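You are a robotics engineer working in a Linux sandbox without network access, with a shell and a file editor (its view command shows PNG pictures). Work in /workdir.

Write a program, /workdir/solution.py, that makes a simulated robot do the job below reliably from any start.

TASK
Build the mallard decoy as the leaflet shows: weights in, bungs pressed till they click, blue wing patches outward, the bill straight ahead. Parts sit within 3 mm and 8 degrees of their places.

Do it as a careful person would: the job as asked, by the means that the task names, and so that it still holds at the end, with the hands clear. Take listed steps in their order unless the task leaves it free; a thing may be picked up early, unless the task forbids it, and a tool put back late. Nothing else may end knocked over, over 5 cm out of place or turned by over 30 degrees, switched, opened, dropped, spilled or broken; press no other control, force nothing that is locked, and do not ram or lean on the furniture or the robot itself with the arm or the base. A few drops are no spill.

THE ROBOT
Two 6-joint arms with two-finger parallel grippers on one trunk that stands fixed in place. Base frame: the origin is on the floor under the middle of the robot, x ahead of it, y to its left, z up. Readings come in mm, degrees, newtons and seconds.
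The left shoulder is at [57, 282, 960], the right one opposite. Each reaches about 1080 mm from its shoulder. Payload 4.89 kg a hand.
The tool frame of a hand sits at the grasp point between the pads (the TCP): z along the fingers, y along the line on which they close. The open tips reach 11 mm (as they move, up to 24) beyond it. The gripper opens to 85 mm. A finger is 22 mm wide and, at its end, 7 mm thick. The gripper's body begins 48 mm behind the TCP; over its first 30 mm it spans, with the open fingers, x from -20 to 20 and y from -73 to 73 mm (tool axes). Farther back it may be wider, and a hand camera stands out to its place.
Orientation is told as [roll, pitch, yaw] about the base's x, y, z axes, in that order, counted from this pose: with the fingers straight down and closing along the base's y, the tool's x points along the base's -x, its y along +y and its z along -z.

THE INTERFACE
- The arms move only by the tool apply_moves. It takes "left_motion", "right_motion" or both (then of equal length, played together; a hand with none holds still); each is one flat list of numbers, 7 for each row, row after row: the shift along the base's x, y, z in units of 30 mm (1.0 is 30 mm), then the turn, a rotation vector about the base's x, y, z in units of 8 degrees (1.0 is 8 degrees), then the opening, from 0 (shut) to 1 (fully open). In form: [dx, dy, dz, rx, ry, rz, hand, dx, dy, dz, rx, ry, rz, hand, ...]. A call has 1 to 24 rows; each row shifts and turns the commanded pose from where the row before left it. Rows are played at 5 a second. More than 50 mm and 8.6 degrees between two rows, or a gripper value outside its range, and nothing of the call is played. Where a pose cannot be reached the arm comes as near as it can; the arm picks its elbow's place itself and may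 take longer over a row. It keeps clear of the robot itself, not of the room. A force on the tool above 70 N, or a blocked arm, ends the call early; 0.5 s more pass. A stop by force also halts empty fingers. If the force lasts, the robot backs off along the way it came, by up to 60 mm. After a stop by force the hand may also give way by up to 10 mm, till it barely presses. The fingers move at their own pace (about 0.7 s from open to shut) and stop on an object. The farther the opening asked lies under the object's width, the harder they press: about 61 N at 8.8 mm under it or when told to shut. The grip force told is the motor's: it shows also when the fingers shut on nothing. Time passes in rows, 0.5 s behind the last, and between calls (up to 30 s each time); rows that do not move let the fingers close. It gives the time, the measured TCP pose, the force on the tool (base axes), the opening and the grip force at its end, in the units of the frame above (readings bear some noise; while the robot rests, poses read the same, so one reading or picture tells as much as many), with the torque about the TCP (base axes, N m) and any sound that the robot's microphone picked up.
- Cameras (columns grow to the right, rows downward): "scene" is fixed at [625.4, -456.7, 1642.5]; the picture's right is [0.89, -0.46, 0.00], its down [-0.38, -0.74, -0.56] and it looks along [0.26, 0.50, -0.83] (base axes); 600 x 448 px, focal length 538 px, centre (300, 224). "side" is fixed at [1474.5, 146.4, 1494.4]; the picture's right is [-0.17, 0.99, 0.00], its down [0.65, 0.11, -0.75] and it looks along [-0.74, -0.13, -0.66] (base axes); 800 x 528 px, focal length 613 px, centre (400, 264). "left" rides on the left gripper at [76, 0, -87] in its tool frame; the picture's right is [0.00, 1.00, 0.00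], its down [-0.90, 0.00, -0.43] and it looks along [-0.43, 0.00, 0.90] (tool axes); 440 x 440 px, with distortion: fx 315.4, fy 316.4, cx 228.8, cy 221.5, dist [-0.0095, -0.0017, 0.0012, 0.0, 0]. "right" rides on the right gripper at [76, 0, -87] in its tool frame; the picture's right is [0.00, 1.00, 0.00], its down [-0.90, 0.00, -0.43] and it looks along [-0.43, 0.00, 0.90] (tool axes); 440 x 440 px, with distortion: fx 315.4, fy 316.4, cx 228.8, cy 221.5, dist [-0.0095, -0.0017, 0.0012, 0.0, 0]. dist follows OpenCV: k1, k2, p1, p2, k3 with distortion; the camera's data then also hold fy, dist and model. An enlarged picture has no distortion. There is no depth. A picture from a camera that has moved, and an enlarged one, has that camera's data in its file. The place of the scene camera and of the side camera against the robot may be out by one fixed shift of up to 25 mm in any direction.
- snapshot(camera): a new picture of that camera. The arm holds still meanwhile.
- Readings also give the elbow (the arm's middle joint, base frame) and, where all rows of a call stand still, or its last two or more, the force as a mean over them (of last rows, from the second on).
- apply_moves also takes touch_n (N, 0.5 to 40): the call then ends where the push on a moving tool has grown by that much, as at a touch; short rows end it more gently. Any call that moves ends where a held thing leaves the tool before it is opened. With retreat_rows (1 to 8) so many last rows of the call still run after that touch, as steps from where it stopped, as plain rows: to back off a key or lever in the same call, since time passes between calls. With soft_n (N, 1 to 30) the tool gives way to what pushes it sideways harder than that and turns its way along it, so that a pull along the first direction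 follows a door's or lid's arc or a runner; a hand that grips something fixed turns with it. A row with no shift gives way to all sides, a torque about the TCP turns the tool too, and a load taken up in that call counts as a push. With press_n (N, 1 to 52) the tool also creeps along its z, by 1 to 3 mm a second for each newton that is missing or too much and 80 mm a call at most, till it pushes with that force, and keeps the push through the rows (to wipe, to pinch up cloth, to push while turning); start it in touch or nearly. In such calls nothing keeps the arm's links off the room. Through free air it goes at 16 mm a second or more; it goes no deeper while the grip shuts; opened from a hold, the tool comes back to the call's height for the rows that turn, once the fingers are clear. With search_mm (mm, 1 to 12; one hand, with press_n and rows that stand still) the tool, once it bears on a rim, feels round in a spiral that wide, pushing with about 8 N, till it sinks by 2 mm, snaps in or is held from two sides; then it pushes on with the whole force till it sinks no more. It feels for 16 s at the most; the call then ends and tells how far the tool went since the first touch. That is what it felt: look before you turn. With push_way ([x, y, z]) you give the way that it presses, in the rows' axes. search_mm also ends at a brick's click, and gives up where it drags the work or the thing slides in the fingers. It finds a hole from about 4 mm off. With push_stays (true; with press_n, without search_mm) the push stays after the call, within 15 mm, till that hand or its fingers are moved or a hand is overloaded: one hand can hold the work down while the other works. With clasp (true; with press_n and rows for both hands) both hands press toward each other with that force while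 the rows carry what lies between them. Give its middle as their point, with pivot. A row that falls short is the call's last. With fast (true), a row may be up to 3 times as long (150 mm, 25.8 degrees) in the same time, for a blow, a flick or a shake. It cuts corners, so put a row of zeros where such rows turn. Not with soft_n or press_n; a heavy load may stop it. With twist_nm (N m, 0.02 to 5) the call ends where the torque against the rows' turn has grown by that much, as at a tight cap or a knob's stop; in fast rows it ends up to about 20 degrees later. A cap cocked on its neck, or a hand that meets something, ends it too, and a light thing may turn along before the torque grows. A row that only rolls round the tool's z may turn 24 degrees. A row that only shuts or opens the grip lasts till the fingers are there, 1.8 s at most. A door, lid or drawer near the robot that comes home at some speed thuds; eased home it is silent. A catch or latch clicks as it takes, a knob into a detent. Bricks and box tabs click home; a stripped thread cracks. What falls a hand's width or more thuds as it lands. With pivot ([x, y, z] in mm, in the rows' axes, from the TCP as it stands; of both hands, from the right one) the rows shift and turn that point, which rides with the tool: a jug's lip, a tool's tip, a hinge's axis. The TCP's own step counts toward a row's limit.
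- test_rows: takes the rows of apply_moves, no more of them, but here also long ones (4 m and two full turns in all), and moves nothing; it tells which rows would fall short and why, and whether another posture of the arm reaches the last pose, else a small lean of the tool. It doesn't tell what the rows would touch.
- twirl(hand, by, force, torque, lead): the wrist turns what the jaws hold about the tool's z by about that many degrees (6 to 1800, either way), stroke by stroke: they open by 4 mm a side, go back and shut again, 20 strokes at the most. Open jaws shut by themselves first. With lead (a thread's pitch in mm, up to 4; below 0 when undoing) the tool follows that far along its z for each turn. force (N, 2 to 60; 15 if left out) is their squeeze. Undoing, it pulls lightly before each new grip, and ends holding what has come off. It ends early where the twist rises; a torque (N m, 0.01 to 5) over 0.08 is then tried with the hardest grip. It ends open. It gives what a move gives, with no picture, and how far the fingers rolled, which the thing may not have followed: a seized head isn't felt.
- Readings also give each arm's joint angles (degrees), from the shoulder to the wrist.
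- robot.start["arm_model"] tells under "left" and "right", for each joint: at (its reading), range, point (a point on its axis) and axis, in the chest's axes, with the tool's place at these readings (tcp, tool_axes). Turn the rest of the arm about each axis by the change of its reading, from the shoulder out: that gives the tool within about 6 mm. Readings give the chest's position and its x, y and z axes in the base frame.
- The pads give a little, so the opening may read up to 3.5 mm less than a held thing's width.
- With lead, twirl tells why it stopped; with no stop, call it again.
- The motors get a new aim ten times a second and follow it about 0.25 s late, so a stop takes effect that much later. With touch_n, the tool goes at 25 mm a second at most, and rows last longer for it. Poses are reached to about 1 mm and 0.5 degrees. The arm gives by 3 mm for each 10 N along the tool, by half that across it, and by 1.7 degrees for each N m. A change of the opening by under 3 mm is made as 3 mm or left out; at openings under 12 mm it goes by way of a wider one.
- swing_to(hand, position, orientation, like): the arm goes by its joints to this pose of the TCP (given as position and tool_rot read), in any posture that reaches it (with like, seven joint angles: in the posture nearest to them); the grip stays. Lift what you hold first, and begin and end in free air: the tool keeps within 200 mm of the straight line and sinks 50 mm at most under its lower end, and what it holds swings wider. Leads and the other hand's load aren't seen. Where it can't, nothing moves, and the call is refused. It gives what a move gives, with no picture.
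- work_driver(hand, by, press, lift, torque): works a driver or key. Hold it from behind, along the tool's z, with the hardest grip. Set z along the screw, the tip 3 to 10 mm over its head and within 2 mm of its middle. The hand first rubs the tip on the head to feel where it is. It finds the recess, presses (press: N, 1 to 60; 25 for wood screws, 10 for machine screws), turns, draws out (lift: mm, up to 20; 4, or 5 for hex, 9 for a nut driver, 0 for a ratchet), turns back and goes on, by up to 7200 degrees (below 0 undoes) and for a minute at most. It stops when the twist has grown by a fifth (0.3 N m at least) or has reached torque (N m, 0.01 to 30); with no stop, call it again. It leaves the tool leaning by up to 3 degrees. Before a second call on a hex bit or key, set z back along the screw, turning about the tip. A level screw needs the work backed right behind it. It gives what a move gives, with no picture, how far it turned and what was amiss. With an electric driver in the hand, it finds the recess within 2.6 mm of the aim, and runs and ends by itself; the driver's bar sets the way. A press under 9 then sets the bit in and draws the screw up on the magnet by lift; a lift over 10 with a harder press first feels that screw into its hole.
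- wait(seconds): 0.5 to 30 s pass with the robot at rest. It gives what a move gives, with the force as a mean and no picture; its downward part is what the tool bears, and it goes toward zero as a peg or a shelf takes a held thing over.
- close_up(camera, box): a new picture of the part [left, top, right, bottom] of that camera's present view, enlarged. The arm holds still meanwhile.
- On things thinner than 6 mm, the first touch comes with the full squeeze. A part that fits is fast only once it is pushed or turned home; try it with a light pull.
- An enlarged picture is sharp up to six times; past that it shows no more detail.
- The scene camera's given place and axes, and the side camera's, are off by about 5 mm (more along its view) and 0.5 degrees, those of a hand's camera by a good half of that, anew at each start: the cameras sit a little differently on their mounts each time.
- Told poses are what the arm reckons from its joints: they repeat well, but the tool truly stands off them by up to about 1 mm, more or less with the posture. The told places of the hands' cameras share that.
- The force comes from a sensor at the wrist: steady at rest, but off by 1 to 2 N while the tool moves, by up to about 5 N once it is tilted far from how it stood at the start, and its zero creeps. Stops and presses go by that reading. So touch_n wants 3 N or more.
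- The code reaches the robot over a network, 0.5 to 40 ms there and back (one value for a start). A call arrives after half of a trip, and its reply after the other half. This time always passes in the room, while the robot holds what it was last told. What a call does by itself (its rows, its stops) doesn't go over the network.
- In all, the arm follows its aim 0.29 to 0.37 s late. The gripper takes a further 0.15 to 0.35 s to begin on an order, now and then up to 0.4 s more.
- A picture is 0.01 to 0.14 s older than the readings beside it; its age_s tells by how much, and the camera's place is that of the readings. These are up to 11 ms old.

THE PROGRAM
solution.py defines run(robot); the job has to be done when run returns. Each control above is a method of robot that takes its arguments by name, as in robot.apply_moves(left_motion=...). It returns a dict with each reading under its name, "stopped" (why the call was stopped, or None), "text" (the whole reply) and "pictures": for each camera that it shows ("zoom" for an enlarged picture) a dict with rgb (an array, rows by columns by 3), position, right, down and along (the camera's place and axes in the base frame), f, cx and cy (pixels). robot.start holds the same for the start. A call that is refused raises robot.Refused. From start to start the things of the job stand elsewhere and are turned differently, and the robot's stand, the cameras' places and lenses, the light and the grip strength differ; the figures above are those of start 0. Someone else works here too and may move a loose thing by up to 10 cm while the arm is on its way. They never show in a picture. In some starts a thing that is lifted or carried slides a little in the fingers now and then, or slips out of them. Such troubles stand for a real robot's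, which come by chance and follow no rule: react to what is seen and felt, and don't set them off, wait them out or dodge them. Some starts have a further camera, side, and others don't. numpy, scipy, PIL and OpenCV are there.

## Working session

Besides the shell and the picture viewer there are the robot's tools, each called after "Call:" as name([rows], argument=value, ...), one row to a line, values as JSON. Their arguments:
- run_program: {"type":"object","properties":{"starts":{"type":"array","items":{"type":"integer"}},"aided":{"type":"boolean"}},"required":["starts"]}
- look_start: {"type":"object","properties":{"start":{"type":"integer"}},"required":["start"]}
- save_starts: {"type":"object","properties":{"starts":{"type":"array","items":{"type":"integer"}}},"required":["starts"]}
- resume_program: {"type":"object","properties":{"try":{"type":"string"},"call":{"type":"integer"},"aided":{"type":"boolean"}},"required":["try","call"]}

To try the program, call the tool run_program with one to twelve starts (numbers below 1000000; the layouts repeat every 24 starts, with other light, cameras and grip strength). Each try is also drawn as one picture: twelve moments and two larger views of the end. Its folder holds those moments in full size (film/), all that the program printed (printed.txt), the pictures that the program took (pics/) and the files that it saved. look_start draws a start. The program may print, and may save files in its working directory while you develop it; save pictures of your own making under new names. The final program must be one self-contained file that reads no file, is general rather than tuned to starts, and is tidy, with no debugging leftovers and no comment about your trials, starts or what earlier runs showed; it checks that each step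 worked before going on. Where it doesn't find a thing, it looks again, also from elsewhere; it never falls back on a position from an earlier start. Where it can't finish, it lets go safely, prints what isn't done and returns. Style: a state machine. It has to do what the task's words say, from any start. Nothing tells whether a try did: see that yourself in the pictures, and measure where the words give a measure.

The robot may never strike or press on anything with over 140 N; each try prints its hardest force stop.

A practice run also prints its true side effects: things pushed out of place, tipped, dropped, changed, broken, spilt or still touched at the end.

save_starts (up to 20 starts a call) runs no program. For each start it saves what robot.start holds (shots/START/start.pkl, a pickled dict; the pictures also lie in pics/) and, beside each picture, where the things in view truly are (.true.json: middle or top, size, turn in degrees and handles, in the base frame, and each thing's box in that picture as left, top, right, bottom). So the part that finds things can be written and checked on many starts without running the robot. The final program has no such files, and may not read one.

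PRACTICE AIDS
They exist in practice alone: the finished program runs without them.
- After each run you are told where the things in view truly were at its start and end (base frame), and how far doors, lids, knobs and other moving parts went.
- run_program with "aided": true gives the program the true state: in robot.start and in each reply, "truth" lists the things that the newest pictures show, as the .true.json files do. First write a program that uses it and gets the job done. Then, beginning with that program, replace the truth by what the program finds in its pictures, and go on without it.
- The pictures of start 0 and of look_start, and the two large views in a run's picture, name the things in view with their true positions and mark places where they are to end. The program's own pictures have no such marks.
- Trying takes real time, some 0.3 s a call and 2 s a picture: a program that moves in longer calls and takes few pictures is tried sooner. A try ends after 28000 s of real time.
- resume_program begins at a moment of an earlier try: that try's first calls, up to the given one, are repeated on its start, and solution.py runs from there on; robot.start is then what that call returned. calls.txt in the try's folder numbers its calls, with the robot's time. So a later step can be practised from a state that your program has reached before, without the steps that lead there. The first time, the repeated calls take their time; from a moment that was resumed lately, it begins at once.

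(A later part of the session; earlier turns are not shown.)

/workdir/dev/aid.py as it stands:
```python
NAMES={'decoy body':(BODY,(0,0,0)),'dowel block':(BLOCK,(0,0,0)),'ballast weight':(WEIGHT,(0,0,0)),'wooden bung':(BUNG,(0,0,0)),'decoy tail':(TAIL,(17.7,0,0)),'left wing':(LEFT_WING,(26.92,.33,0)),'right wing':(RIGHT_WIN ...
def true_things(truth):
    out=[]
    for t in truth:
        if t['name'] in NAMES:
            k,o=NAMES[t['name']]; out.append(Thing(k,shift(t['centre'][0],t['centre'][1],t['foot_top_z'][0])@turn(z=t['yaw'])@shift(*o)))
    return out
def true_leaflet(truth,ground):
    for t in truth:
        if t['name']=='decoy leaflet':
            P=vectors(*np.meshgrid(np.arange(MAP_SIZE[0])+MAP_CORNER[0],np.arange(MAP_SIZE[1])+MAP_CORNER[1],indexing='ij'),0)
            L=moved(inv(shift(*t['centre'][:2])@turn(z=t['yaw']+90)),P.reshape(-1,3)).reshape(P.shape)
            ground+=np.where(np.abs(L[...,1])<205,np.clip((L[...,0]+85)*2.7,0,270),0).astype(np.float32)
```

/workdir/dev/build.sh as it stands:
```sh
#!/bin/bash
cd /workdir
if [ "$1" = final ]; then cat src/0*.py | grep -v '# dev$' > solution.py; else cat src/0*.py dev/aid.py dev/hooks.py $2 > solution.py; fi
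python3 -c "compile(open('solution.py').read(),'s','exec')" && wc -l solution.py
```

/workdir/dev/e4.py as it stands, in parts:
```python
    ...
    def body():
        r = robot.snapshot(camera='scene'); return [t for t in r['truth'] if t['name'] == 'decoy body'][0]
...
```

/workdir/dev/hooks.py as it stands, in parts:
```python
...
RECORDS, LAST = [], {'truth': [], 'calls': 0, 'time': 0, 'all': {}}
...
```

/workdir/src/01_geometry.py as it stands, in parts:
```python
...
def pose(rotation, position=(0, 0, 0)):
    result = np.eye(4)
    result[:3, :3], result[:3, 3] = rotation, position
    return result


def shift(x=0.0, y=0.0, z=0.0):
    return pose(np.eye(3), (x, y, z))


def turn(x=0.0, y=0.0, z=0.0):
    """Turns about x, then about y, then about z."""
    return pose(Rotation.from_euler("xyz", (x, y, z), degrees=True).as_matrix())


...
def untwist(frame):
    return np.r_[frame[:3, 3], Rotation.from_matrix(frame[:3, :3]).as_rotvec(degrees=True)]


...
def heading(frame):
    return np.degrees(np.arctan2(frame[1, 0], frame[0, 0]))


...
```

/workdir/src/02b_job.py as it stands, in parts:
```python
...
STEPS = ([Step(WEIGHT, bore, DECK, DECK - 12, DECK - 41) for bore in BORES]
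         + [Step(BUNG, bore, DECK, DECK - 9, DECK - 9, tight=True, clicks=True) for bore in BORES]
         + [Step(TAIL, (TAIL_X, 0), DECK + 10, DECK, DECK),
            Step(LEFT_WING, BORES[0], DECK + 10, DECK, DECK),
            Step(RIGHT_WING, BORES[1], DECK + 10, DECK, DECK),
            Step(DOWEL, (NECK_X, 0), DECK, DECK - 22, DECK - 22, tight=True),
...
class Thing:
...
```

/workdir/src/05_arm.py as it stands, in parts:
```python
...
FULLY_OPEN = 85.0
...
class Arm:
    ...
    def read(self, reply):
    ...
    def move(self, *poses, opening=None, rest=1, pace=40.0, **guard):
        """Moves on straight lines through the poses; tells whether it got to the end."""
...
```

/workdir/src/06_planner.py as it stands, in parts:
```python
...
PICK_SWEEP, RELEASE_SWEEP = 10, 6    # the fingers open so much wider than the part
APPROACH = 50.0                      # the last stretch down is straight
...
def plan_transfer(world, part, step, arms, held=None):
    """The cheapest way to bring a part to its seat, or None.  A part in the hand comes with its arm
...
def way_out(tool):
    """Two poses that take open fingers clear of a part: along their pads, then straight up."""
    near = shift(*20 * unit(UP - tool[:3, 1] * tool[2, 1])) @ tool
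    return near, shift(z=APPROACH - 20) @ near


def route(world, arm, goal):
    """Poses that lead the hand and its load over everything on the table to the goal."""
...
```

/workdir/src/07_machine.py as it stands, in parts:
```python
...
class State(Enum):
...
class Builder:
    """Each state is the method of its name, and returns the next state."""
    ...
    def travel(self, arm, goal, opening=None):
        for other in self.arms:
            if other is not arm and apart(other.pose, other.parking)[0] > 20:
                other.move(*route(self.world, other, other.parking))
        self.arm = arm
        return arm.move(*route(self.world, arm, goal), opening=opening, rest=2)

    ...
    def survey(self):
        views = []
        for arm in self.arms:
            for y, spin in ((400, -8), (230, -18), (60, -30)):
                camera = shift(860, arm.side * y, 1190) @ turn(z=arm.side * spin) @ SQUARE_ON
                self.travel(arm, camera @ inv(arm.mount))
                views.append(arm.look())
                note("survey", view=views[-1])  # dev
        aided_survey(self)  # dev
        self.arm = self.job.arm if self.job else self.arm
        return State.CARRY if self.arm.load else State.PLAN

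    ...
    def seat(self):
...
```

View /tmp/m.png

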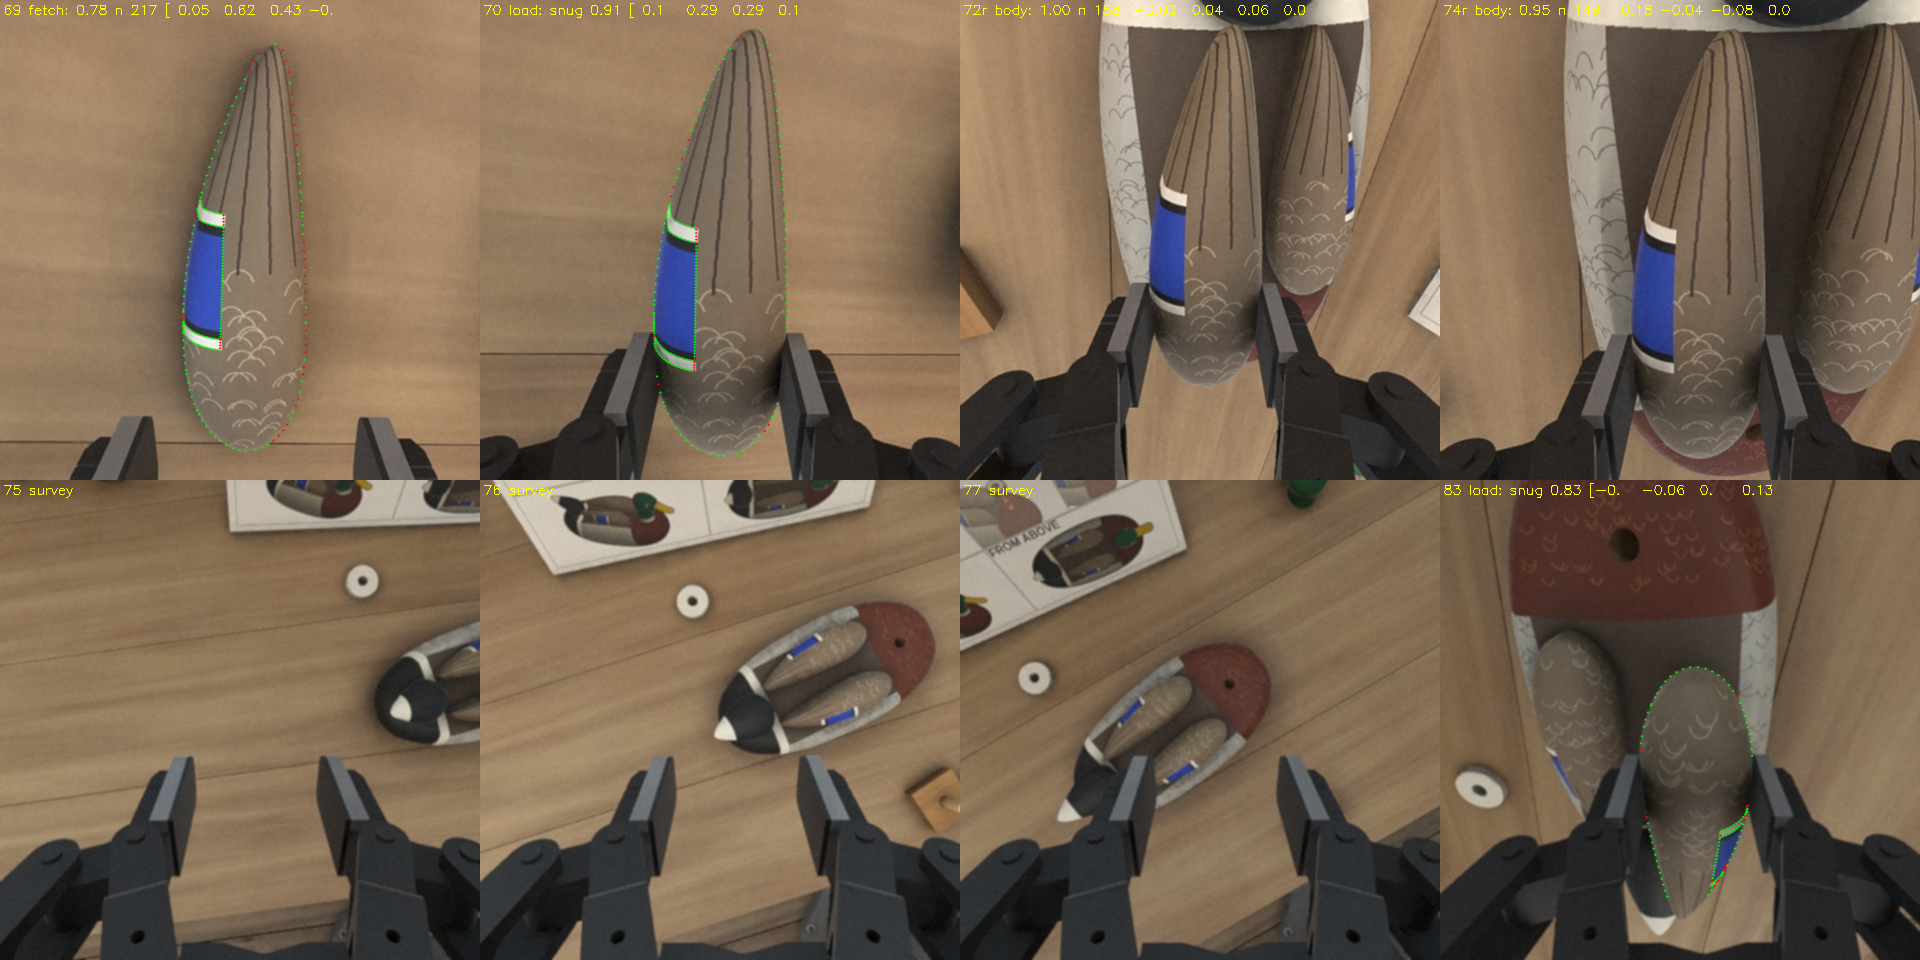

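```bash
cd /workdir; cat > dev/x2.py <<'E'
def drop_all(b):
    rng = np.random.default_rng(int(abs(b.robot.start['left_position'][0] * 1000 + b.robot.start['right_position'][1] * 10)))
    w = b.world
    order = [STEPS[i] for i in rng.permutation([0, 2, 4, 5, 6, 7, 9, 8, 3])[:8]]
    used = []
    for step in order:
        parts = [p for p in w.loose if p.kind is step.kind and p not in used]
        job = plan_transfer(w, parts[0], step, b.arms)
        if not job: continue
        arm, part = job.arm, job.part
        tool = part.pose @ job.grip; near, hover = way_out(tool)
        b.travel(arm, hover, job.width + PICK_SWEEP)
        if not arm.move(near, tool, pace=12, touch_n=6, rest=1): arm.move(*way_out(arm.pose)); continue
        arm.move(opening=0); w.loose.remove(part); arm.load = Thing(part.kind, inv(job.grip))
        goal = shift(z=60) @ w.body.pose @ step.seat(step.meets) @ turn(z=heading(job.goal) - heading(w.body.pose)) @ job.grip if job.final else shift(z=50) @ job.goal @ job.grip
        arm.move(shift(z=APPROACH) @ arm.pose, rest=0)
        poses = route(w, arm, goal)[:-1]
        steps, last = [], arm.pose
        for g in poses:
            st = np.r_[g[:3, 3] - last[:3, 3], untwist(g @ inv(last))[3:]]; c = int(max(norm(st[:3]) / 40, norm(st[3:]) / 8)) + 1
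            steps += [st / c / (30, 30, 30, 8, 8, 8)] * c; last = g
        k = int(rng.integers(1, len(steps) + 1)); steps = steps[:k + 2]
        rows = [[*s, 0 if i < k else 1] for i, s in enumerate(steps)] + [[0] * 6 + [1]] * 3
        for f in range(0, len(rows), 24): arm.read(b.robot.apply_moves(**{arm.name + '_motion': np.ravel(rows[f:f + 24]).tolist()}))
        arm.order = FULLY_OPEN; arm.load = None
        print('dropped', step.kind.name, arm.pose[:3, 3], flush=True)
        arm.move(shift(z=30, x=-10) @ arm.pose, rest=0)
def plan(b):
    if not hasattr(b, 'dropped'):
        b.dropped = True; drop_all(b); globals()['aided_survey'] = lambda b: None
        return State.SURVEY
    seen = []
    for r in RECORDS[-6:]:
        for t in r['truth']:
            if t['name'] in NAMES and not any(t['name'] == o['name'] and norm(np.subtract(t['centre'], o['centre'])) < 5 for o in seen): seen.append(t)
    print(' | '.join(f"{t['name'].split()[-1]} z{t['centre'][2]:.0f} t{t['tilt']}" for t in seen))
    return State.END
Builder.plan = plan
E
sed -i 's/self.travel(arm, camera @ inv(arm.mount))$/self.travel(arm, camera @ inv(arm.mount), None if arm.load else FULLY_OPEN)/' src/07_machine.py; dev/build.sh dev dev/x2.py
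```

```text
1484 solution.py
```

Call:
run_program(starts=[30,31,32,34,35,36,37,39,40,41,42,43], aided=true)

```text
start 30: the program ran to its end; ended at 271 s after 109 calls; force stops 0; side effects: none; picture: runs/015_start30/film.png
truly, at the start (base frame, mm): decoy body middle [906.0, 92.0, 775.0], turned 92.0 degrees; ballast weight middle [753.0, 366.0, 755.0], turned -61.0 degrees; left wing middle [713.0, -280.0, 754.0], turned 80.0 degrees; ballast weight middle [830.0, 326.0, 755.0], turned 23.0 degrees; right wing middle [809.0, -283.0, 754.0], turned -83.0 degrees; decoy tail middle [730.0, 94.0, 756.0], turned 60.0 degrees; neck dowel middle [778.0, -132.0, 771.0], turned -83.0 degrees; neck ring middle [665.0, 299.0, 744.0], turned 151.0 degrees; decoy head middle [947.0, -214.0, 772.0], turned -21.0 degrees; wooden bung middle [786.0, 235.0, 749.0], turned -67.0 degrees; wooden bung middle [951.0, 283.0, 749.0], turned 92.0 degrees; dowel block middle [778.0, -132.0, 750.0], turned -83.0 degrees
truly, at the end (base frame, mm): decoy body middle [906.0, 92.0, 776.0], turned 92.0 degrees; ballast weight middle [791.0, 318.0, 749.0], turned 52.0 degrees; left wing middle [805.0, -1.0, 750.0], turned 124.0 degrees; ballast weight middle [830.0, 326.0, 755.0], turned 23.0 degrees; right wing middle [822.0, -292.0, 754.0], turned -68.0 degrees; decoy tail middle [800.0, 128.0, 752.0], turned -66.0 degrees; neck dowel middle [778.0, -134.0, 771.0], turned -84.0 degrees; neck ring middle [665.0, 299.0, 744.0], turned 151.0 degrees; decoy head middle [829.0, -58.0, 770.0], turned 43.0 degrees; wooden bung middle [634.0, 269.0, 751.0], turned -160.0 degrees; wooden bung middle [962.0, 293.0, 751.0], turned -161.0 degrees; dowel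 block middle [777.0, -134.0, 750.0], turned -84.0 degrees; decoy leaflet middle [1161.0, -20.0, 873.0], turned -94.0 degrees
== CALIBRATE weight   [call 0 t 0 cpu 1]
    calibrated True [ 0.96  2.61  5.4  -0.1   0.04  0.1 ] told [ 0.3   0.62 -0.37  0.03 -0.06 -0.01]
    calibrated True [ 1.01  2.53 -4.34  0.1   0.04  0.14] told [ 0.03 -1.04  0.8  -0.03 -0.    0.02]
== SURVEY weight   [call 16 t 12.6 cpu 2]
    #0 survey
    #1 survey
    #2 survey
    #3 survey
    #4 survey
    #5 survey
== PLAN weight   [call 33 t 49.4 cpu 3]
dropped left wing [867.4  74.4 894.9]
dropped bung [843.6 172.4 887.3]
dropped bung [946.  187.4 886.6]
      ~~ heard: thud
dropped tail [823.1  67.4 879.1]
      ~~ heard: thud
dropped weight [817.3 294.5 892.9]
      !! stopped: stopped in row 2 (right hand): the held thing left the tool; the commanded pose is now the measured one
dropped right wing [ 792.  -192.1  864.6]
      ~~ heard: thud
dropped head [733.2 -30.2 886.8]
== SURVEY weight   [call 92 t 231.6 cpu 22]
    #6 survey
    #7 survey
    #8 survey
    #9 survey
    #10 survey
    #11 survey
== PLAN weight   [call 109 t 271.3 cpu 23]
body z776 t0 | weight z749 t90 | wing z750 t161 | weight z755 t0 | wing z754 t0 | tail z752 t39 | dowel z771 t0 | ring z744 t0 | head z770 t75 | bung z751 t70 | bung z751 t70 | block z750 t0

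start 31: the program ran to its end; ended at 278 s after 114 calls; force stops 0; side effects: none; picture: runs/015_start31/film.png
truly, at the start (base frame, mm): decoy body middle [867.0, 93.0, 775.0], turned -89.0 degrees; ballast weight middle [689.0, 209.0, 755.0], turned 5.0 degrees; left wing middle [722.0, -186.0, 754.0], turned 142.0 degrees; ballast weight middle [760.0, 72.0, 755.0], turned -179.0 degrees; right wing middle [763.0, -337.0, 754.0], turned 59.0 degrees; decoy tail middle [998.0, 28.0, 756.0], turned -44.0 degrees; neck dowel middle [699.0, -35.0, 771.0], turned -120.0 degrees; neck ring middle [903.0, 329.0, 744.0], turned 15.0 degrees; decoy head middle [975.0, -111.0, 772.0], turned -148.0 degrees; wooden bung middle [887.0, 459.0, 749.0], turned 146.0 degrees; wooden bung middle [793.0, 338.0, 749.0], turned 36.0 degrees; dowel block middle [699.0, -35.0, 750.0], turned -120.0 degrees
truly, at the end (base frame, mm): decoy body middle [867.0, 93.0, 775.0], turned -89.0 degrees; ballast weight middle [864.0, 46.0, 810.0], turned -28.0 degrees; left wing middle [915.0, 96.0, 818.0], turned -81.0 degrees; ballast weight middle [760.0, 72.0, 755.0], turned -179.0 degrees; right wing middle [785.0, -158.0, 752.0], turned 72.0 degrees; decoy tail middle [998.0, 28.0, 756.0], turned -44.0 degrees; neck dowel middle [778.0, -61.0, 746.0], turned -52.0 degrees; neck ring middle [866.0, 6.0, 805.0], turned -33.0 degrees; decoy head middle [879.0, -113.0, 759.0], turned -105.0 degrees; wooden bung middle [679.0, 196.0, 749.0], turned 114.0 degrees; wooden bung middle [830.0, 321.0, 749.0], turned 86.0 degrees; dowel block middle [699.0, -35.0, 750.0], turned -120.0 degrees
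== CALIBRATE weight   [call 0 t 0 cpu 1]
    calibrated True [-2.07 -2.61 -3.17 -0.07 -0.05  0.26] told [ 0.21  0.8  -0.28  0.12  0.08 -0.08]
    calibrated True [-1.54  0.68 -0.25 -0.09 -0.13 -0.02] told [ 0.1  -1.08  0.64  0.05  0.02 -0.08]
== SURVEY weight   [call 16 t 11.6 cpu 2]
    #0 survey
    #1 survey
    #2 survey
    #3 survey
    #4 survey
    #5 survey
== PLAN weight   [call 33 t 47.9 cpu 3]
dropped weight [896.9  79.5 903.4]
      ~~ heard: thud
dropped head [933.4 -49.7 907. ]
dropped left wing [898.7  83.2 896.5]
dropped ring [867.6   6.7 913.5]
      !! stopped: stopped in row 7 (left hand): the held thing left the tool; the commanded pose is now the measured one
      ~~ heard: thud
dropped bung [905.5 379.6 880.9]
dropped right wing [847.4  -7.7 886.5]
dropped dowel [868.    6.7 918.1]
      !! stopped: stopped in row 2 (left hand): the held thing left the tool; the commanded pose is now the measured one
dropped bung [836.3  77.5 895.6]
== SURVEY weight   [call 98 t 241.3 cpu 18]
    #6 survey
    #7 survey
    #8 survey
    #9 survey
    #10 survey
    #11 survey
== PLAN weight   [call 114 t 277.6 cpu 18]
body z775 t0 | weight z810 t90 | wing z818 t14 | weight z755 t0 | wing z752 t162 | tail z756 t0 | dowel z746 t90 | ring z805 t0 | head z759 t83 | bung z749 t180 | bung z749 t180 | block z750 t0

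start 32: the program ran to its end; ended at 243 s after 105 calls; force stops 0; side effects: none; picture: runs/015_start32/film.png
truly, at the start (base frame, mm): decoy body middle [858.0, 80.0, 775.0], turned 81.0 degrees; ballast weight middle [1006.0, 439.0, 755.0], turned -142.0 degrees; left wing middle [755.0, -332.0, 754.0], turned 45.0 degrees; ballast weight middle [844.0, 263.0, 755.0], turned 12.0 degrees; right wing middle [763.0, -166.0, 754.0], turned -139.0 degrees; decoy tail middle [746.0, 309.0, 756.0], turned -147.0 degrees; neck dowel middle [694.0, -23.0, 771.0], turned -87.0 degrees; neck ring middle [708.0, 56.0, 744.0], turned 110.0 degrees; decoy head middle [938.0, -142.0, 772.0], turned -33.0 degrees; wooden bung middle [874.0, 450.0, 749.0], turned -44.0 degrees; wooden bung middle [1001.0, 164.0, 749.0], turned -69.0 degrees; dowel block middle [694.0, -23.0, 750.0], turned -87.0 degrees
truly, at the end (base frame, mm): decoy body middle [858.0, 80.0, 776.0], turned 81.0 degrees; ballast weight middle [1042.0, 261.0, 749.0], turned -98.0 degrees; left wing middle [831.0, -235.0, 754.0], turned 30.0 degrees; ballast weight middle [844.0, 263.0, 755.0], turned 12.0 degrees; right wing middle [802.0, -182.0, 752.0], turned -121.0 degrees; decoy tail middle [670.0, 229.0, 753.0], turned 1.0 degrees; neck dowel middle [873.0, 166.0, 824.0], turned 80.0 degrees; neck ring middle [675.0, 106.0, 744.0], turned 66.0 degrees; decoy head middle [925.0, -2.0, 762.0], turned 98.0 degrees; wooden bung middle [941.0, 491.0, 752.0], turned -44.0 degrees; wooden bung middle [1001.0, 164.0, 749.0], turned -69.0 degrees; dowel block middle [694.0, -23.0, 750.0], turned -87.0 degrees
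== CALIBRATE weight   [call 0 t 0 cpu 1]
    calibrated True [ 1.16  0.04  1.62 -0.05 -0.3  -0.09] told [ 0.14  0.44 -0.23 -0.03 -0.02  0.04]
    calibrated True [ 1.28 -1.92 -2.45  0.14 -0.13  0.03] told [ 0.08 -0.99  0.34 -0.07  0.01  0.04]
== SURVEY weight   [call 16 t 12.7 cpu 2]
    #0 survey
    #1 survey
    #2 survey
    #3 survey
    #4 survey
    #5 survey
== PLAN weight   [call 33 t 49.8 cpu 3]
dropped head [920.6 -53.7 887.1]
dropped ring [799.5 102.9 889.8]
      ~~ heard: thud
dropped tail [777.7 252.1 872.1]
dropped right wing [ 752.6 -172.   867.2]
dropped dowel [871.6 166.2 917.3]
      !! stopped: stopped in row 5 (left hand): the held thing left the tool; the commanded pose is now the measured one
      ~~ heard: thud
dropped bung [896.1 354.5 881.6]
      !! stopped: stopped in row 12 (left hand): the held thing left the tool; the commanded pose is now the measured one
      ~~ heard: thud
dropped weight [922.6 230.3 889.8]
dropped left wing [ 835.5 -195.7  880.9]
== SURVEY weight   [call 88 t 204.3 cpu 19]
    #6 survey
    #7 survey
    #8 survey
    #9 survey
    #10 survey
    #11 survey
== PLAN weight   [call 105 t 243.3 cpu 19]
body z776 t0 | weight z749 t90 | wing z754 t0 | weight z755 t0 | wing z752 t162 | tail z753 t170 | dowel z824 t0 | ring z744 t180 | head z762 t107 | bung z752 t90 | bung z749 t0 | block z750 t0

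start 34: the program ran to its end; ended at 263 s after 110 calls; force stops 0; side effects: none; picture: runs/015_start34/film.png
truly, at the start (base frame, mm): decoy body middle [921.0, 4.0, 775.0], turned 89.0 degrees; ballast weight middle [689.0, 231.0, 755.0], turned -167.0 degrees; left wing middle [803.0, -349.0, 754.0], turned 25.0 degrees; ballast weight middle [745.0, 422.0, 755.0], turned -124.0 degrees; right wing middle [798.0, -203.0, 754.0], turned -90.0 degrees; decoy tail middle [918.0, 268.0, 756.0], turned 101.0 degrees; neck dowel middle [718.0, -93.0, 771.0], turned -96.0 degrees; neck ring middle [665.0, 59.0, 744.0], turned 60.0 degrees; decoy head middle [768.0, 75.0, 772.0], turned 153.0 degrees; wooden bung middle [704.0, 187.0, 749.0], turned 52.0 degrees; wooden bung middle [882.0, 422.0, 749.0], turned -159.0 degrees; dowel block middle [718.0, -93.0, 750.0], turned -96.0 degrees
truly, at the end (base frame, mm): decoy body middle [921.0, 4.0, 775.0], turned 89.0 degrees; ballast weight middle [849.0, 136.0, 749.0], turned -14.0 degrees; left wing middle [821.0, -96.0, 753.0], turned 131.0 degrees; ballast weight middle [745.0, 422.0, 755.0], turned -124.0 degrees; right wing middle [914.0, -12.0, 814.0], turned 56.0 degrees; decoy tail middle [918.0, 268.0, 756.0], turned 101.0 degrees; neck dowel middle [811.0, 5.0, 746.0], turned -89.0 degrees; neck ring middle [812.0, 226.0, 744.0], turned 83.0 degrees; decoy head middle [885.0, 412.0, 759.0], turned -16.0 degrees; wooden bung middle [756.0, -19.0, 751.0], turned -96.0 degrees; wooden bung middle [1012.0, -13.0, 751.0], turned 0.0 degrees; dowel block middle [718.0, -93.0, 750.0], turned -96.0 degrees
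== CALIBRATE weight   [call 0 t 0 cpu 1]
    calibrated True [-1.24  0.24  5.56  0.09 -0.06 -0.01] told [-0.01  0.59 -0.42  0.08  0.12  0.04]
    calibrated True [-0.12  0.09  1.02  0.03  0.1   0.01] told [ 0.18 -0.99  0.56  0.01  0.04  0.03]
== SURVEY weight   [call 16 t 11.6 cpu 2]
    #0 survey
    #1 survey
    #2 survey
    #3 survey
    #4 survey
    #5 survey
== PLAN weight   [call 33 t 47.7 cpu 3]
dropped bung [887.9  21.2 896.4]
dropped bung [948.1  20.9 897. ]
dropped left wing [903.2 -69.3 893.4]
dropped ring [874.1  72.  904.7]
dropped weight [879.1  44.1 902.2]
      ~~ heard: thud
dropped dowel [860.1  17.7 910.8]
dropped head [914.4  95.1 932.9]
dropped right wing [949.    2.1 893.8]
== SURVEY weight   [call 92 t 222.8 cpu 18]
    #6 survey
    #7 survey
    #8 survey
    #9 survey
    #10 survey
    #11 survey
== PLAN weight   [call 110 t 263.1 cpu 19]
body z775 t0 | weight z749 t90 | wing z753 t154 | weight z755 t0 | wing z814 t166 | tail z756 t0 | dowel z746 t90 | ring z744 t180 | head z759 t83 | bung z751 t70 | bung z751 t70 | block z750 t0

start 35: the program ran to its end; ended at 246 s after 105 calls; force stops 0; side effects: none; picture: runs/015_start35/film.png
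truly, at the start (base frame, mm): decoy body middle [852.0, 61.0, 775.0], turned 4.0 degrees; ballast weight middle [947.0, 269.0, 755.0], turned -135.0 degrees; left wing middle [699.0, -240.0, 754.0], turned -35.0 degrees; ballast weight middle [720.0, 346.0, 755.0], turned 5.0 degrees; right wing middle [919.0, -249.0, 754.0], turned -83.0 degrees; decoy tail middle [905.0, 405.0, 756.0], turned 88.0 degrees; neck dowel middle [719.0, -75.0, 771.0], turned -105.0 degrees; neck ring middle [800.0, 354.0, 744.0], turned 32.0 degrees; decoy head middle [989.0, -98.0, 772.0], turned 76.0 degrees; wooden bung middle [783.0, 461.0, 749.0], turned -29.0 degrees; wooden bung middle [776.0, 269.0, 749.0], turned 82.0 degrees; dowel block middle [719.0, -75.0, 750.0], turned -105.0 degrees
truly, at the end (base frame, mm): decoy body middle [852.0, 61.0, 776.0], turned 4.0 degrees; ballast weight middle [947.0, 269.0, 755.0], turned -135.0 degrees; left wing middle [774.0, -166.0, 754.0], turned -16.0 degrees; ballast weight middle [720.0, 346.0, 755.0], turned 5.0 degrees; right wing middle [867.0, -38.0, 754.0], turned 3.0 degrees; decoy tail middle [839.0, 224.0, 756.0], turned 134.0 degrees; neck dowel middle [794.0, -20.0, 746.0], turned 108.0 degrees; neck ring middle [868.0, 285.0, 744.0], turned 14.0 degrees; decoy head middle [1005.0, -64.0, 767.0], turned 72.0 degrees; wooden bung middle [997.0, 174.0, 751.0], turned -128.0 degrees; wooden bung middle [650.0, 356.0, 751.0], turned 61.0 degrees; dowel block middle [719.0, -75.0, 750.0], turned -105.0 degrees
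== CALIBRATE weight   [call 0 t 0 cpu 1]
    calibrated True [2.04 1.96 2.43 0.13 0.28 0.19] told [ 0.15  0.67 -0.24 -0.04  0.02  0.03]
    calibrated True [ 0.76  2.61 -3.52  0.12  0.17 -0.17] told [-0.1  -0.76  0.52 -0.02 -0.02  0.08]
== SURVEY weight   [call 16 t 12.1 cpu 2]
    #0 survey
    #1 survey
    #2 survey
    #3 survey
    #4 survey
    #5 survey
== PLAN weight   [call 33 t 49.0 cpu 3]
      ~~ heard: thud
dropped bung [880.  120.5 894.4]
      ~~ heard: thud
dropped dowel [792.7 -40.1 903.5]
      ~~ heard: thud
dropped bung [803.8 237.  880. ]
      ~~ heard: thud
dropped ring [873.2 267.1 883.4]
      ~~ heard: thud
dropped tail [852.7 223.9 880. ]
      ~~ heard: thud
dropped right wing [879.1 -13.6 891.6]
      ~~ heard: thud
dropped head [ 982.4 -105.9  885. ]
dropped left wing [819.8 -55.4 886.1]
== SURVEY weight   [call 89 t 208.9 cpu 17]
    #6 survey
    #7 survey
    #8 survey
    #9 survey
    #10 survey
    #11 survey
== PLAN weight   [call 105 t 246.3 cpu 17]
body z776 t0 | weight z755 t0 | wing z754 t0 | weight z755 t0 | wing z754 t0 | tail z756 t0 | dowel z746 t90 | ring z744 t0 | head z767 t18 | bung z751 t70 | bung z751 t70 | block z750 t0

start 36: the program ran to its end; ended at 263 s after 109 calls; force stops 0; side effects: none; picture: runs/015_start36/film.png
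truly, at the start (base frame, mm): decoy body middle [915.0, 104.0, 775.0], turned -114.0 degrees; ballast weight middle [647.0, 108.0, 755.0], turned 0.0 degrees; left wing middle [675.0, -298.0, 754.0], turned 129.0 degrees; ballast weight middle [709.0, 256.0, 755.0], turned 48.0 degrees; right wing middle [832.0, -298.0, 754.0], turned 86.0 degrees; decoy tail middle [716.0, 102.0, 756.0], turned -152.0 degrees; neck dowel middle [686.0, -31.0, 771.0], turned -87.0 degrees; neck ring middle [917.0, 368.0, 744.0], turned -6.0 degrees; decoy head middle [989.0, -152.0, 772.0], turned -3.0 degrees; wooden bung middle [796.0, 335.0, 749.0], turned 93.0 degrees; wooden bung middle [669.0, 318.0, 749.0], turned -56.0 degrees; dowel block middle [686.0, -31.0, 750.0], turned -87.0 degrees
truly, at the end (base frame, mm): decoy body middle [915.0, 104.0, 775.0], turned -114.0 degrees; ballast weight middle [701.0, 127.0, 749.0], turned -173.0 degrees; left wing middle [736.0, -254.0, 753.0], turned 161.0 degrees; ballast weight middle [709.0, 256.0, 755.0], turned 48.0 degrees; right wing middle [923.0, -130.0, 754.0], turned -140.0 degrees; decoy tail middle [679.0, 96.0, 752.0], turned -73.0 degrees; neck dowel middle [765.0, 35.0, 746.0], turned -12.0 degrees; neck ring middle [917.0, 373.0, 744.0], turned -5.0 degrees; decoy head middle [650.0, -148.0, 759.0], turned -145.0 degrees; wooden bung middle [907.0, 166.0, 810.0], turned 14.0 degrees; wooden bung middle [633.0, 453.0, 749.0], turned 110.0 degrees; dowel block middle [686.0, -31.0, 750.0], turned -87.0 degrees; decoy leaflet middle [1178.0, 29.0, 873.0], turned -95.0 degrees
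== CALIBRATE weight   [call 0 t 0 cpu 1]
    calibrated True [-0.09  1.41 -4.57 -0.08  0.07  0.14] told [-0.15  0.51 -0.38 -0.01  0.02 -0.06]
    calibrated True [ 3.22  1.91 -4.07 -0.04  0.05  0.1 ] told [ 0.03 -0.93  0.55 -0.03 -0.02 -0.  ]
== SURVEY weight   [call 16 t 11.8 cpu 2]
    #0 survey
    #1 survey
    #2 survey
    #3 survey
    #4 survey
    #5 survey
== PLAN weight   [call 33 t 49.2 cpu 3]
      ~~ heard: thud
dropped dowel [793.9 -10.6 910.7]
dropped bung [914.  146.9 889.4]
dropped right wing [887.9   4.3 886.3]
dropped weight [871.5  74.7 903.7]
dropped left wing [ 781.4 -176.7  882.9]
      ~~ heard: thud
dropped bung [729.3 288.3 885.3]
dropped ring [918.2 339.4 868.8]
dropped head [ 853.4 -170.2  890.6]
== SURVEY weight   [call 92 t 224.1 cpu 19]
    #6 survey
    #7 survey
    #8 survey
    #9 survey
    #10 survey
    #11 survey
== PLAN weight   [call 109 t 262.7 cpu 20]
body z775 t0 | weight z749 t90 | wing z753 t154 | weight z755 t0 | wing z754 t0 | tail z752 t39 | dowel z746 t90 | ring z744 t0 | head z759 t83 | bung z810 t0 | bung z749 t180 | block z750 t0

start 37: the program ran to its end; ended at 258 s after 107 calls; force stops 0; side effects: none; picture: runs/015_start37/film.png
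truly, at the start (base frame, mm): decoy body middle [936.0, 62.0, 775.0], turned -104.0 degrees; ballast weight middle [731.0, 426.0, 755.0], turned 73.0 degrees; left wing middle [703.0, -84.0, 754.0], turned -171.0 degrees; ballast weight middle [760.0, 296.0, 755.0], turned -159.0 degrees; right wing middle [745.0, -341.0, 754.0], turned 18.0 degrees; decoy tail middle [888.0, 348.0, 756.0], turned -177.0 degrees; neck dowel middle [743.0, 20.0, 771.0], turned -109.0 degrees; neck ring middle [701.0, 358.0, 744.0], turned -44.0 degrees; decoy head middle [860.0, -211.0, 772.0], turned -55.0 degrees; wooden bung middle [895.0, 279.0, 749.0], turned -47.0 degrees; wooden bung middle [683.0, 295.0, 749.0], turned -162.0 degrees; dowel block middle [743.0, 20.0, 750.0], turned -109.0 degrees
truly, at the end (base frame, mm): decoy body middle [936.0, 62.0, 776.0], turned -104.0 degrees; ballast weight middle [731.0, 426.0, 755.0], turned 73.0 degrees; left wing middle [719.0, -113.0, 750.0], turned -119.0 degrees; ballast weight middle [760.0, 296.0, 755.0], turned -159.0 degrees; right wing middle [786.0, -286.0, 751.0], turned -6.0 degrees; decoy tail middle [945.0, 458.0, 753.0], turned -89.0 degrees; neck dowel middle [853.0, -38.0, 746.0], turned 21.0 degrees; neck ring middle [830.0, 99.0, 744.0], turned 87.0 degrees; decoy head middle [887.0, -253.0, 759.0], turned -101.0 degrees; wooden bung middle [1200.0, 491.0, 752.0], turned -143.0 degrees; wooden bung middle [895.0, 345.0, 749.0], turned 96.0 degrees; dowel block middle [743.0, 20.0, 750.0], turned -109.0 degrees
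== CALIBRATE weight   [call 0 t 0 cpu 1]
    calibrated True [ 1.24  0.01  1.32 -0.06 -0.18  0.01] told [ 0.3   0.45 -0.6  -0.03  0.04 -0.02]
    calibrated True [ 0.78  0.82  1.78  0.03 -0.18 -0.18] told [-0.05 -1.04  0.54 -0.04  0.09  0.01]
== SURVEY weight   [call 16 t 12.8 cpu 2]
    #0 survey
    #1 survey
    #2 survey
    #3 survey
    #4 survey
    #5 survey
== PLAN weight   [call 33 t 50.3 cpu 3]
dropped ring [906.4  87.  907.6]
dropped right wing [ 851.3 -196.4  890. ]
dropped bung [950.5 152.1 889.1]
      ~~ heard: thud
dropped tail [909.8 296.7 878.2]
      ~~ heard: thud
dropped bung [874.7 120.5 895.5]
dropped left wing [703.3 -70.  870.9]
      ~~ heard: thud
dropped dowel [844.8   2.  903. ]
dropped head [ 859.1 -177.4  890. ]
== SURVEY weight   [call 89 t 217.6 cpu 19]
    #6 survey
    #7 survey
    #8 survey
    #9 survey
    #10 survey
    #11 survey
== PLAN weight   [call 107 t 258.3 cpu 19]
body z776 t0 | weight z755 t0 | wing z750 t161 | weight z755 t0 | wing z751 t169 | tail z753 t170 | dowel z746 t90 | ring z744 t180 | head z759 t83 | bung z752 t90 | bung z749 t180 | block z750 t0

start 39: the program ran to its end; ended at 262 s after 107 calls; force stops 0; side effects: none; picture: runs/015_start39/film.png
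truly, at the start (base frame, mm): decoy body middle [928.0, 102.0, 775.0], turned 104.0 degrees; ballast weight middle [1085.0, 237.0, 755.0], turned -3.0 degrees; left wing middle [759.0, -291.0, 754.0], turned -138.0 degrees; ballast weight middle [794.0, 245.0, 755.0], turned -160.0 degrees; right wing middle [921.0, -124.0, 754.0], turned 159.0 degrees; decoy tail middle [950.0, 331.0, 756.0], turned -92.0 degrees; neck dowel middle [750.0, -134.0, 771.0], turned -66.0 degrees; neck ring middle [732.0, 356.0, 744.0], turned -152.0 degrees; decoy head middle [902.0, -222.0, 772.0], turned 10.0 degrees; wooden bung middle [768.0, 120.0, 749.0], turned -2.0 degrees; wooden bung middle [723.0, -36.0, 749.0], turned -77.0 degrees; dowel block middle [750.0, -134.0, 750.0], turned -66.0 degrees
truly, at the end (base frame, mm): 
== CALIBRATE weight   [call 0 t 0 cpu 1]
    calibrated True [-3.45  1.16 -3.48  0.12 -0.02  0.13] told [ 0.12  0.67 -0.24 -0.02 -0.08 -0.1 ]
    calibrated True [-0.83  0.14 -0.68 -0.05  0.12 -0.18] told [ 0.   -0.86  0.41  0.   -0.06 -0.05]
== SURVEY weight   [call 16 t 13.3 cpu 2]
    #0 survey
    #1 survey
    #2 survey
    #3 survey
    #4 survey
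    #5 survey
== PLAN weight   [call 33 t 50.8 cpu 3]
dropped left wing [700.3 170.8 866.4]
dropped bung [950.4 125.1 896.2]
dropped right wing [919.8 -49.3 872.5]
      ~~ heard: thud
dropped bung [833.4  45.1 888.4]
dropped tail [945.7  13.9 895.3]
      ~~ heard: thud
dropped ring [776.1 335.8 875.1]
      ~~ heard: thud
dropped dowel [845.2  19.1 907.3]
dropped head [ 851.  -172.6  885. ]
== SURVEY weight   [call 90 t 222.3 cpu 21]
    #6 survey
    #7 survey
    #8 survey
    #9 survey
    #10 survey
    #11 survey
== PLAN weight   [call 107 t 261.5 cpu 22]

start 40: the program ran to its end; ended at 248 s after 106 calls; force stops 0; side effects: none; picture: runs/015_start40/film.png
truly, at the start (base frame, mm): decoy body middle [916.0, -98.0, 775.0], turned -98.0 degrees; ballast weight middle [774.0, 161.0, 755.0], turned 92.0 degrees; left wing middle [685.0, -326.0, 754.0], turned 70.0 degrees; ballast weight middle [746.0, -51.0, 755.0], turned -141.0 degrees; right wing middle [851.0, -332.0, 754.0], turned 135.0 degrees; decoy tail middle [988.0, 231.0, 756.0], turned -155.0 degrees; neck dowel middle [693.0, -162.0, 771.0], turned -102.0 degrees; neck ring middle [777.0, 228.0, 744.0], turned 152.0 degrees; decoy head middle [954.0, -331.0, 772.0], turned 87.0 degrees; wooden bung middle [691.0, -49.0, 749.0], turned -92.0 degrees; wooden bung middle [699.0, 95.0, 749.0], turned -66.0 degrees; dowel block middle [693.0, -162.0, 750.0], turned -102.0 degrees
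truly, at the end (base frame, mm): decoy body middle [916.0, -98.0, 776.0], turned -98.0 degrees; ballast weight middle [794.0, 73.0, 749.0], turned 130.0 degrees; left wing middle [694.0, -321.0, 754.0], turned 61.0 degrees; ballast weight middle [746.0, -51.0, 755.0], turned -141.0 degrees; right wing middle [821.0, -348.0, 752.0], turned 118.0 degrees; decoy tail middle [653.0, 153.0, 753.0], turned -34.0 degrees; neck dowel middle [759.0, -229.0, 746.0], turned -81.0 degrees; neck ring middle [777.0, 228.0, 744.0], turned 152.0 degrees; decoy head middle [991.0, -304.0, 759.0], turned 5.0 degrees; wooden bung middle [675.0, -112.0, 752.0], turned 50.0 degrees; wooden bung middle [862.0, -89.0, 810.0], turned -3.0 degrees; dowel block middle [693.0, -162.0, 750.0], turned -102.0 degrees; decoy leaflet middle [1134.0, -115.0, 873.0], turned -86.0 degrees
== CALIBRATE weight   [call 0 t 0 cpu 1]
    calibrated True [ 2.47  0.71  3.64 -0.03 -0.01  0.  ] told [ 0.37  0.82 -0.28 -0.01  0.1  -0.05]
    calibrated True [-1.43 -1.28 -1.35  0.29 -0.29 -0.1 ] told [ 0.13 -0.86  0.52 -0.04  0.1   0.05]
== SURVEY weight   [call 16 t 12.0 cpu 2]
    #0 survey
    #1 survey
    #2 survey
    #3 survey
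    #4 survey
    #5 survey
== PLAN weight   [call 33 t 50.6 cpu 3]
dropped bung [787.7 -64.8 886.9]
dropped bung [889.9 -51.2 890.3]
dropped tail [720.7  74.8 864.8]
dropped dowel [ 871.9 -175.   918.4]
      ~~ heard: thud
dropped head [ 932.4 -271.1  909.7]
      !! stopped: stopped in row 2 (right hand): the held thing left the tool; the commanded pose is now the measured one
dropped left wing [ 942.6 -116.1  899.1]
dropped right wing [ 844.3 -299.6  869. ]
      ~~ heard: thud
dropped weight [839.5  75.2 889.5]
== SURVEY weight   [call 88 t 207.8 cpu 19]
    #6 survey
    #7 survey
    #8 survey
    #9 survey
    #10 survey
    #11 survey
== PLAN weight   [call 106 t 247.6 cpu 20]
body z776 t0 | weight z749 t90 | wing z754 t0 | weight z755 t0 | wing z752 t162 | tail z753 t171 | dowel z746 t90 | ring z744 t0 | head z759 t83 | bung z752 t90 | bung z810 t180 | block z750 t0

start 41: the program ran to its end; ended at 282 s after 112 calls; force stops 0; side effects: none; picture: runs/015_start41/film.png
truly, at the start (base frame, mm): decoy body middle [885.0, -31.0, 775.0], turned -69.0 degrees; ballast weight middle [728.0, -96.0, 755.0], turned 174.0 degrees; left wing middle [705.0, -368.0, 754.0], turned -73.0 degrees; ballast weight middle [740.0, 248.0, 755.0], turned -149.0 degrees; right wing middle [934.0, -270.0, 754.0], turned 94.0 degrees; decoy tail middle [863.0, 322.0, 756.0], turned -19.0 degrees; neck dowel middle [700.0, -204.0, 771.0], turned -105.0 degrees; neck ring middle [876.0, 245.0, 744.0], turned 24.0 degrees; decoy head middle [1058.0, -271.0, 772.0], turned 52.0 degrees; wooden bung middle [735.0, 173.0, 749.0], turned -139.0 degrees; wooden bung middle [676.0, 142.0, 749.0], turned 120.0 degrees; dowel block middle [700.0,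 -204.0, 750.0], turned -105.0 degrees
truly, at the end (base frame, mm): decoy body middle [885.0, -31.0, 775.0], turned -69.0 degrees; ballast weight middle [693.0, 65.0, 749.0], turned 50.0 degrees; left wing middle [1002.0, 124.0, 754.0], turned -52.0 degrees; ballast weight middle [739.0, 249.0, 755.0], turned -147.0 degrees; right wing middle [909.0, -214.0, 752.0], turned -38.0 degrees; decoy tail middle [736.0, 299.0, 756.0], turned -68.0 degrees; neck dowel middle [808.0, -137.0, 746.0], turned -43.0 degrees; neck ring middle [926.0, -56.0, 806.0], turned -29.0 degrees; decoy head middle [994.0, -243.0, 771.0], turned 177.0 degrees; wooden bung middle [734.0, 348.0, 749.0], turned 172.0 degrees; wooden bung middle [676.0, 142.0, 749.0], turned 120.0 degrees; dowel block middle [700.0, -204.0, 750.0], turned -105.0 degrees; decoy leaflet middle [1143.0, 94.0, 873.0], turned -92.0 degrees
== CALIBRATE weight   [call 0 t 0 cpu 1]
    calibrated True [ 2.05  0.03  1.57 -0.13  0.07  0.08] told [-0.15  0.54 -0.55  0.13  0.07  0.04]
    calibrated True [-1.54  1.53  3.55 -0.22 -0.12 -0.4 ] told [ 0.   -0.97  0.53  0.06  0.08  0.07]
== SURVEY weight   [call 16 t 12.5 cpu 2]
    #0 survey
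    #1 survey
    #2 survey
    #3 survey
    #4 survey
    #5 survey
== PLAN weight   [call 33 t 52.6 cpu 3]
dropped ring [916.3 -83.3 910.2]
dropped right wing [ 905.1 -155.7  879.7]
      ~~ heard: thud
dropped bung [798.7 112.4 881.5]
      ~~ heard: thud
dropped dowel [ 853.7 -142.8  914.8]
dropped tail [849.6  60.3 895.3]
dropped weight [838.3 -57.1 888.7]
dropped head [ 932.1 -137.9  912.4]
dropped left wing [914.8 -22.8 895. ]
== SURVEY weight   [call 96 t 247.4 cpu 18]
    #6 survey
    #7 survey
    #8 survey
    #9 survey
    #10 survey
    #11 survey
== PLAN weight   [call 112 t 282.2 cpu 19]
body z775 t0 | weight z749 t90 | wing z754 t0 | weight z755 t0 | wing z752 t162 | tail z756 t0 | dowel z746 t90 | ring z806 t0 | head z771 t165 | bung z749 t180 | bung z749 t0 | block z750 t0

start 42: the program ran to its end; ended at 295 s after 118 calls; force stops 0; side effects: none; picture: runs/015_start42/film.png
truly, at the start (base frame, mm): decoy body middle [911.0, -58.0, 775.0], turned -115.0 degrees; ballast weight middle [799.0, 145.0, 755.0], turned -149.0 degrees; left wing middle [697.0, 8.0, 754.0], turned -12.0 degrees; ballast weight middle [731.0, 204.0, 755.0], turned -99.0 degrees; right wing middle [719.0, -324.0, 754.0], turned 62.0 degrees; decoy tail middle [809.0, 333.0, 756.0], turned 51.0 degrees; neck dowel middle [708.0, -195.0, 771.0], turned -59.0 degrees; neck ring middle [850.0, 231.0, 744.0], turned -125.0 degrees; decoy head middle [963.0, -359.0, 772.0], turned 101.0 degrees; wooden bung middle [716.0, 78.0, 749.0], turned -167.0 degrees; wooden bung middle [917.0, 192.0, 749.0], turned -110.0 degrees; dowel block middle [708.0, -195.0, 750.0], turned -59.0 degrees
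truly, at the end (base frame, mm): decoy body middle [911.0, -58.0, 775.0], turned -115.0 degrees; ballast weight middle [933.0, -85.0, 775.0], turned -166.0 degrees; left wing middle [692.0, -43.0, 750.0], turned -15.0 degrees; ballast weight middle [731.0, 204.0, 755.0], turned -99.0 degrees; right wing middle [811.0, -232.0, 754.0], turned 132.0 degrees; decoy tail middle [884.0, 363.0, 756.0], turned 54.0 degrees; neck dowel middle [708.0, -195.0, 771.0], turned -59.0 degrees; neck ring middle [893.0, -78.0, 805.0], turned -79.0 degrees; decoy head middle [971.0, -373.0, 759.0], turned 140.0 degrees; wooden bung middle [803.0, 2.0, 749.0], turned -170.0 degrees; wooden bung middle [936.0, -48.0, 812.0], turned 5.0 degrees; dowel block middle [708.0, -195.0, 750.0], turned -59.0 degrees
== CALIBRATE weight   [call 0 t 0 cpu 1]
    calibrated True [-0.29  0.35  4.65 -0.2  -0.2   0.14] told [ 0.33  0.35 -0.5   0.03 -0.1   0.02]
    calibrated True [ 0.18 -0.15 -0.76  0.14 -0.14  0.17] told [ 0.03 -0.8   0.51 -0.02 -0.06  0.03]
== SURVEY weight   [call 16 t 12.1 cpu 2]
    #0 survey
    #1 survey
    #2 survey
    #3 survey
    #4 survey
    #5 survey
== PLAN weight   [call 33 t 51.0 cpu 3]
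dropped ring [879.6 -86.6 902.7]
dropped left wing [755.2  -4.3 869.1]
dropped tail [811.6 218.2 864.9]
dropped bung [844.4 -25.2 891.8]
      ~~ heard: thud
dropped head [ 958.  -350.9  891. ]
dropped right wing [ 817.8 -212.7  882.6]
dropped bung [925.8 -81.8 896.5]
dropped weight [931.3 -85.  903.7]
== SURVEY weight   [call 100 t 252.6 cpu 20]
    #6 survey
    #7 survey
    #8 survey
    #9 survey
    #10 survey
    #11 survey
== PLAN weight   [call 118 t 294.8 cpu 21]
body z775 t0 | weight z775 t0 | wing z750 t161 | weight z755 t0 | wing z754 t0 | tail z756 t0 | dowel z771 t0 | ring z805 t0 | head z759 t83 | bung z749 t180 | bung z812 t70 | block z750 t0

start 43: the program ran to its end; ended at 277 s after 113 calls; force stops 0; side effects: none; picture: runs/015_start43/film.png
truly, at the start (base frame, mm): decoy body middle [874.0, 9.0, 775.0], turned -90.0 degrees; ballast weight middle [716.0, 254.0, 755.0], turned -122.0 degrees; left wing middle [694.0, -233.0, 754.0], turned 15.0 degrees; ballast weight middle [646.0, -60.0, 755.0], turned -59.0 degrees; right wing middle [781.0, -353.0, 754.0], turned 14.0 degrees; decoy tail middle [907.0, 253.0, 756.0], turned -125.0 degrees; neck dowel middle [705.0, -129.0, 771.0], turned -98.0 degrees; neck ring middle [1010.0, -45.0, 744.0], turned -137.0 degrees; decoy head middle [1040.0, -206.0, 772.0], turned 110.0 degrees; wooden bung middle [723.0, 74.0, 749.0], turned 19.0 degrees; wooden bung middle [670.0, 5.0, 749.0], turned -99.0 degrees; dowel block middle [705.0, -129.0, 750.0], turned -98.0 degrees
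truly, at the end (base frame, mm): decoy body middle [874.0, 9.0, 775.0], turned -90.0 degrees; ballast weight middle [877.0, 86.0, 814.0], turned -111.0 degrees; left wing middle [894.0, -9.0, 815.0], turned -77.0 degrees; ballast weight middle [646.0, -60.0, 755.0], turned -59.0 degrees; right wing middle [781.0, -353.0, 754.0], turned 14.0 degrees; decoy tail middle [889.0, 198.0, 753.0], turned 66.0 degrees; neck dowel middle [751.0, -115.0, 765.0], turned -83.0 degrees; neck ring middle [1071.0, -198.0, 744.0], turned -2.0 degrees; decoy head middle [996.0, -112.0, 759.0], turned 66.0 degrees; wooden bung middle [858.0, -25.0, 810.0], turned -151.0 degrees; wooden bung middle [731.0, -7.0, 752.0], turned -68.0 degrees; dowel block middle [705.0, -129.0, 750.0], turned -98.0 degrees
== CALIBRATE weight   [call 0 t 0 cpu 1]
    calibrated True [-1.11 -1.73  5.04 -0.12  0.13 -0.06] told [ 0.    0.44 -0.23  0.02  0.05  0.08]
    calibrated True [-3.21  0.7   2.63  0.01 -0.18 -0.2 ] told [ 0.   -0.84  0.37  0.06  0.05  0.1 ]
== SURVEY weight   [call 16 t 12.3 cpu 2]
    #0 survey
    #1 survey
    #2 survey
    #3 survey
    #4 survey
    #5 survey
== PLAN weight   [call 33 t 49.8 cpu 3]
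dropped ring [931.5 -72.6 881. ]
      ~~ heard: thud
dropped dowel [ 766.3 -109.7  906.6]
dropped left wing [898.  -18.8 896.6]
dropped bung [842.6  -4.5 896.3]
      ~~ heard: thud
dropped head [ 968.1 -118.3  897.2]
dropped bung [871.5   1.1 891.9]
      ~~ heard: thud
dropped tail [883.7 144.6 885.4]
dropped weight [889.   15.9 901.2]
== SURVEY weight   [call 95 t 236.8 cpu 18]
    #6 survey
    #7 survey
    #8 survey
    #9 survey
    #10 survey
    #11 survey
== PLAN weight   [call 113 t 276.8 cpu 19]
body z775 t0 | weight z814 t67 | wing z815 t0 | weight z755 t0 | wing z754 t0 | tail z753 t170 | dowel z765 t0 | ring z744 t0 | head z759 t83 | bung z810 t180 | bung z752 t90 | block z750 t0
```

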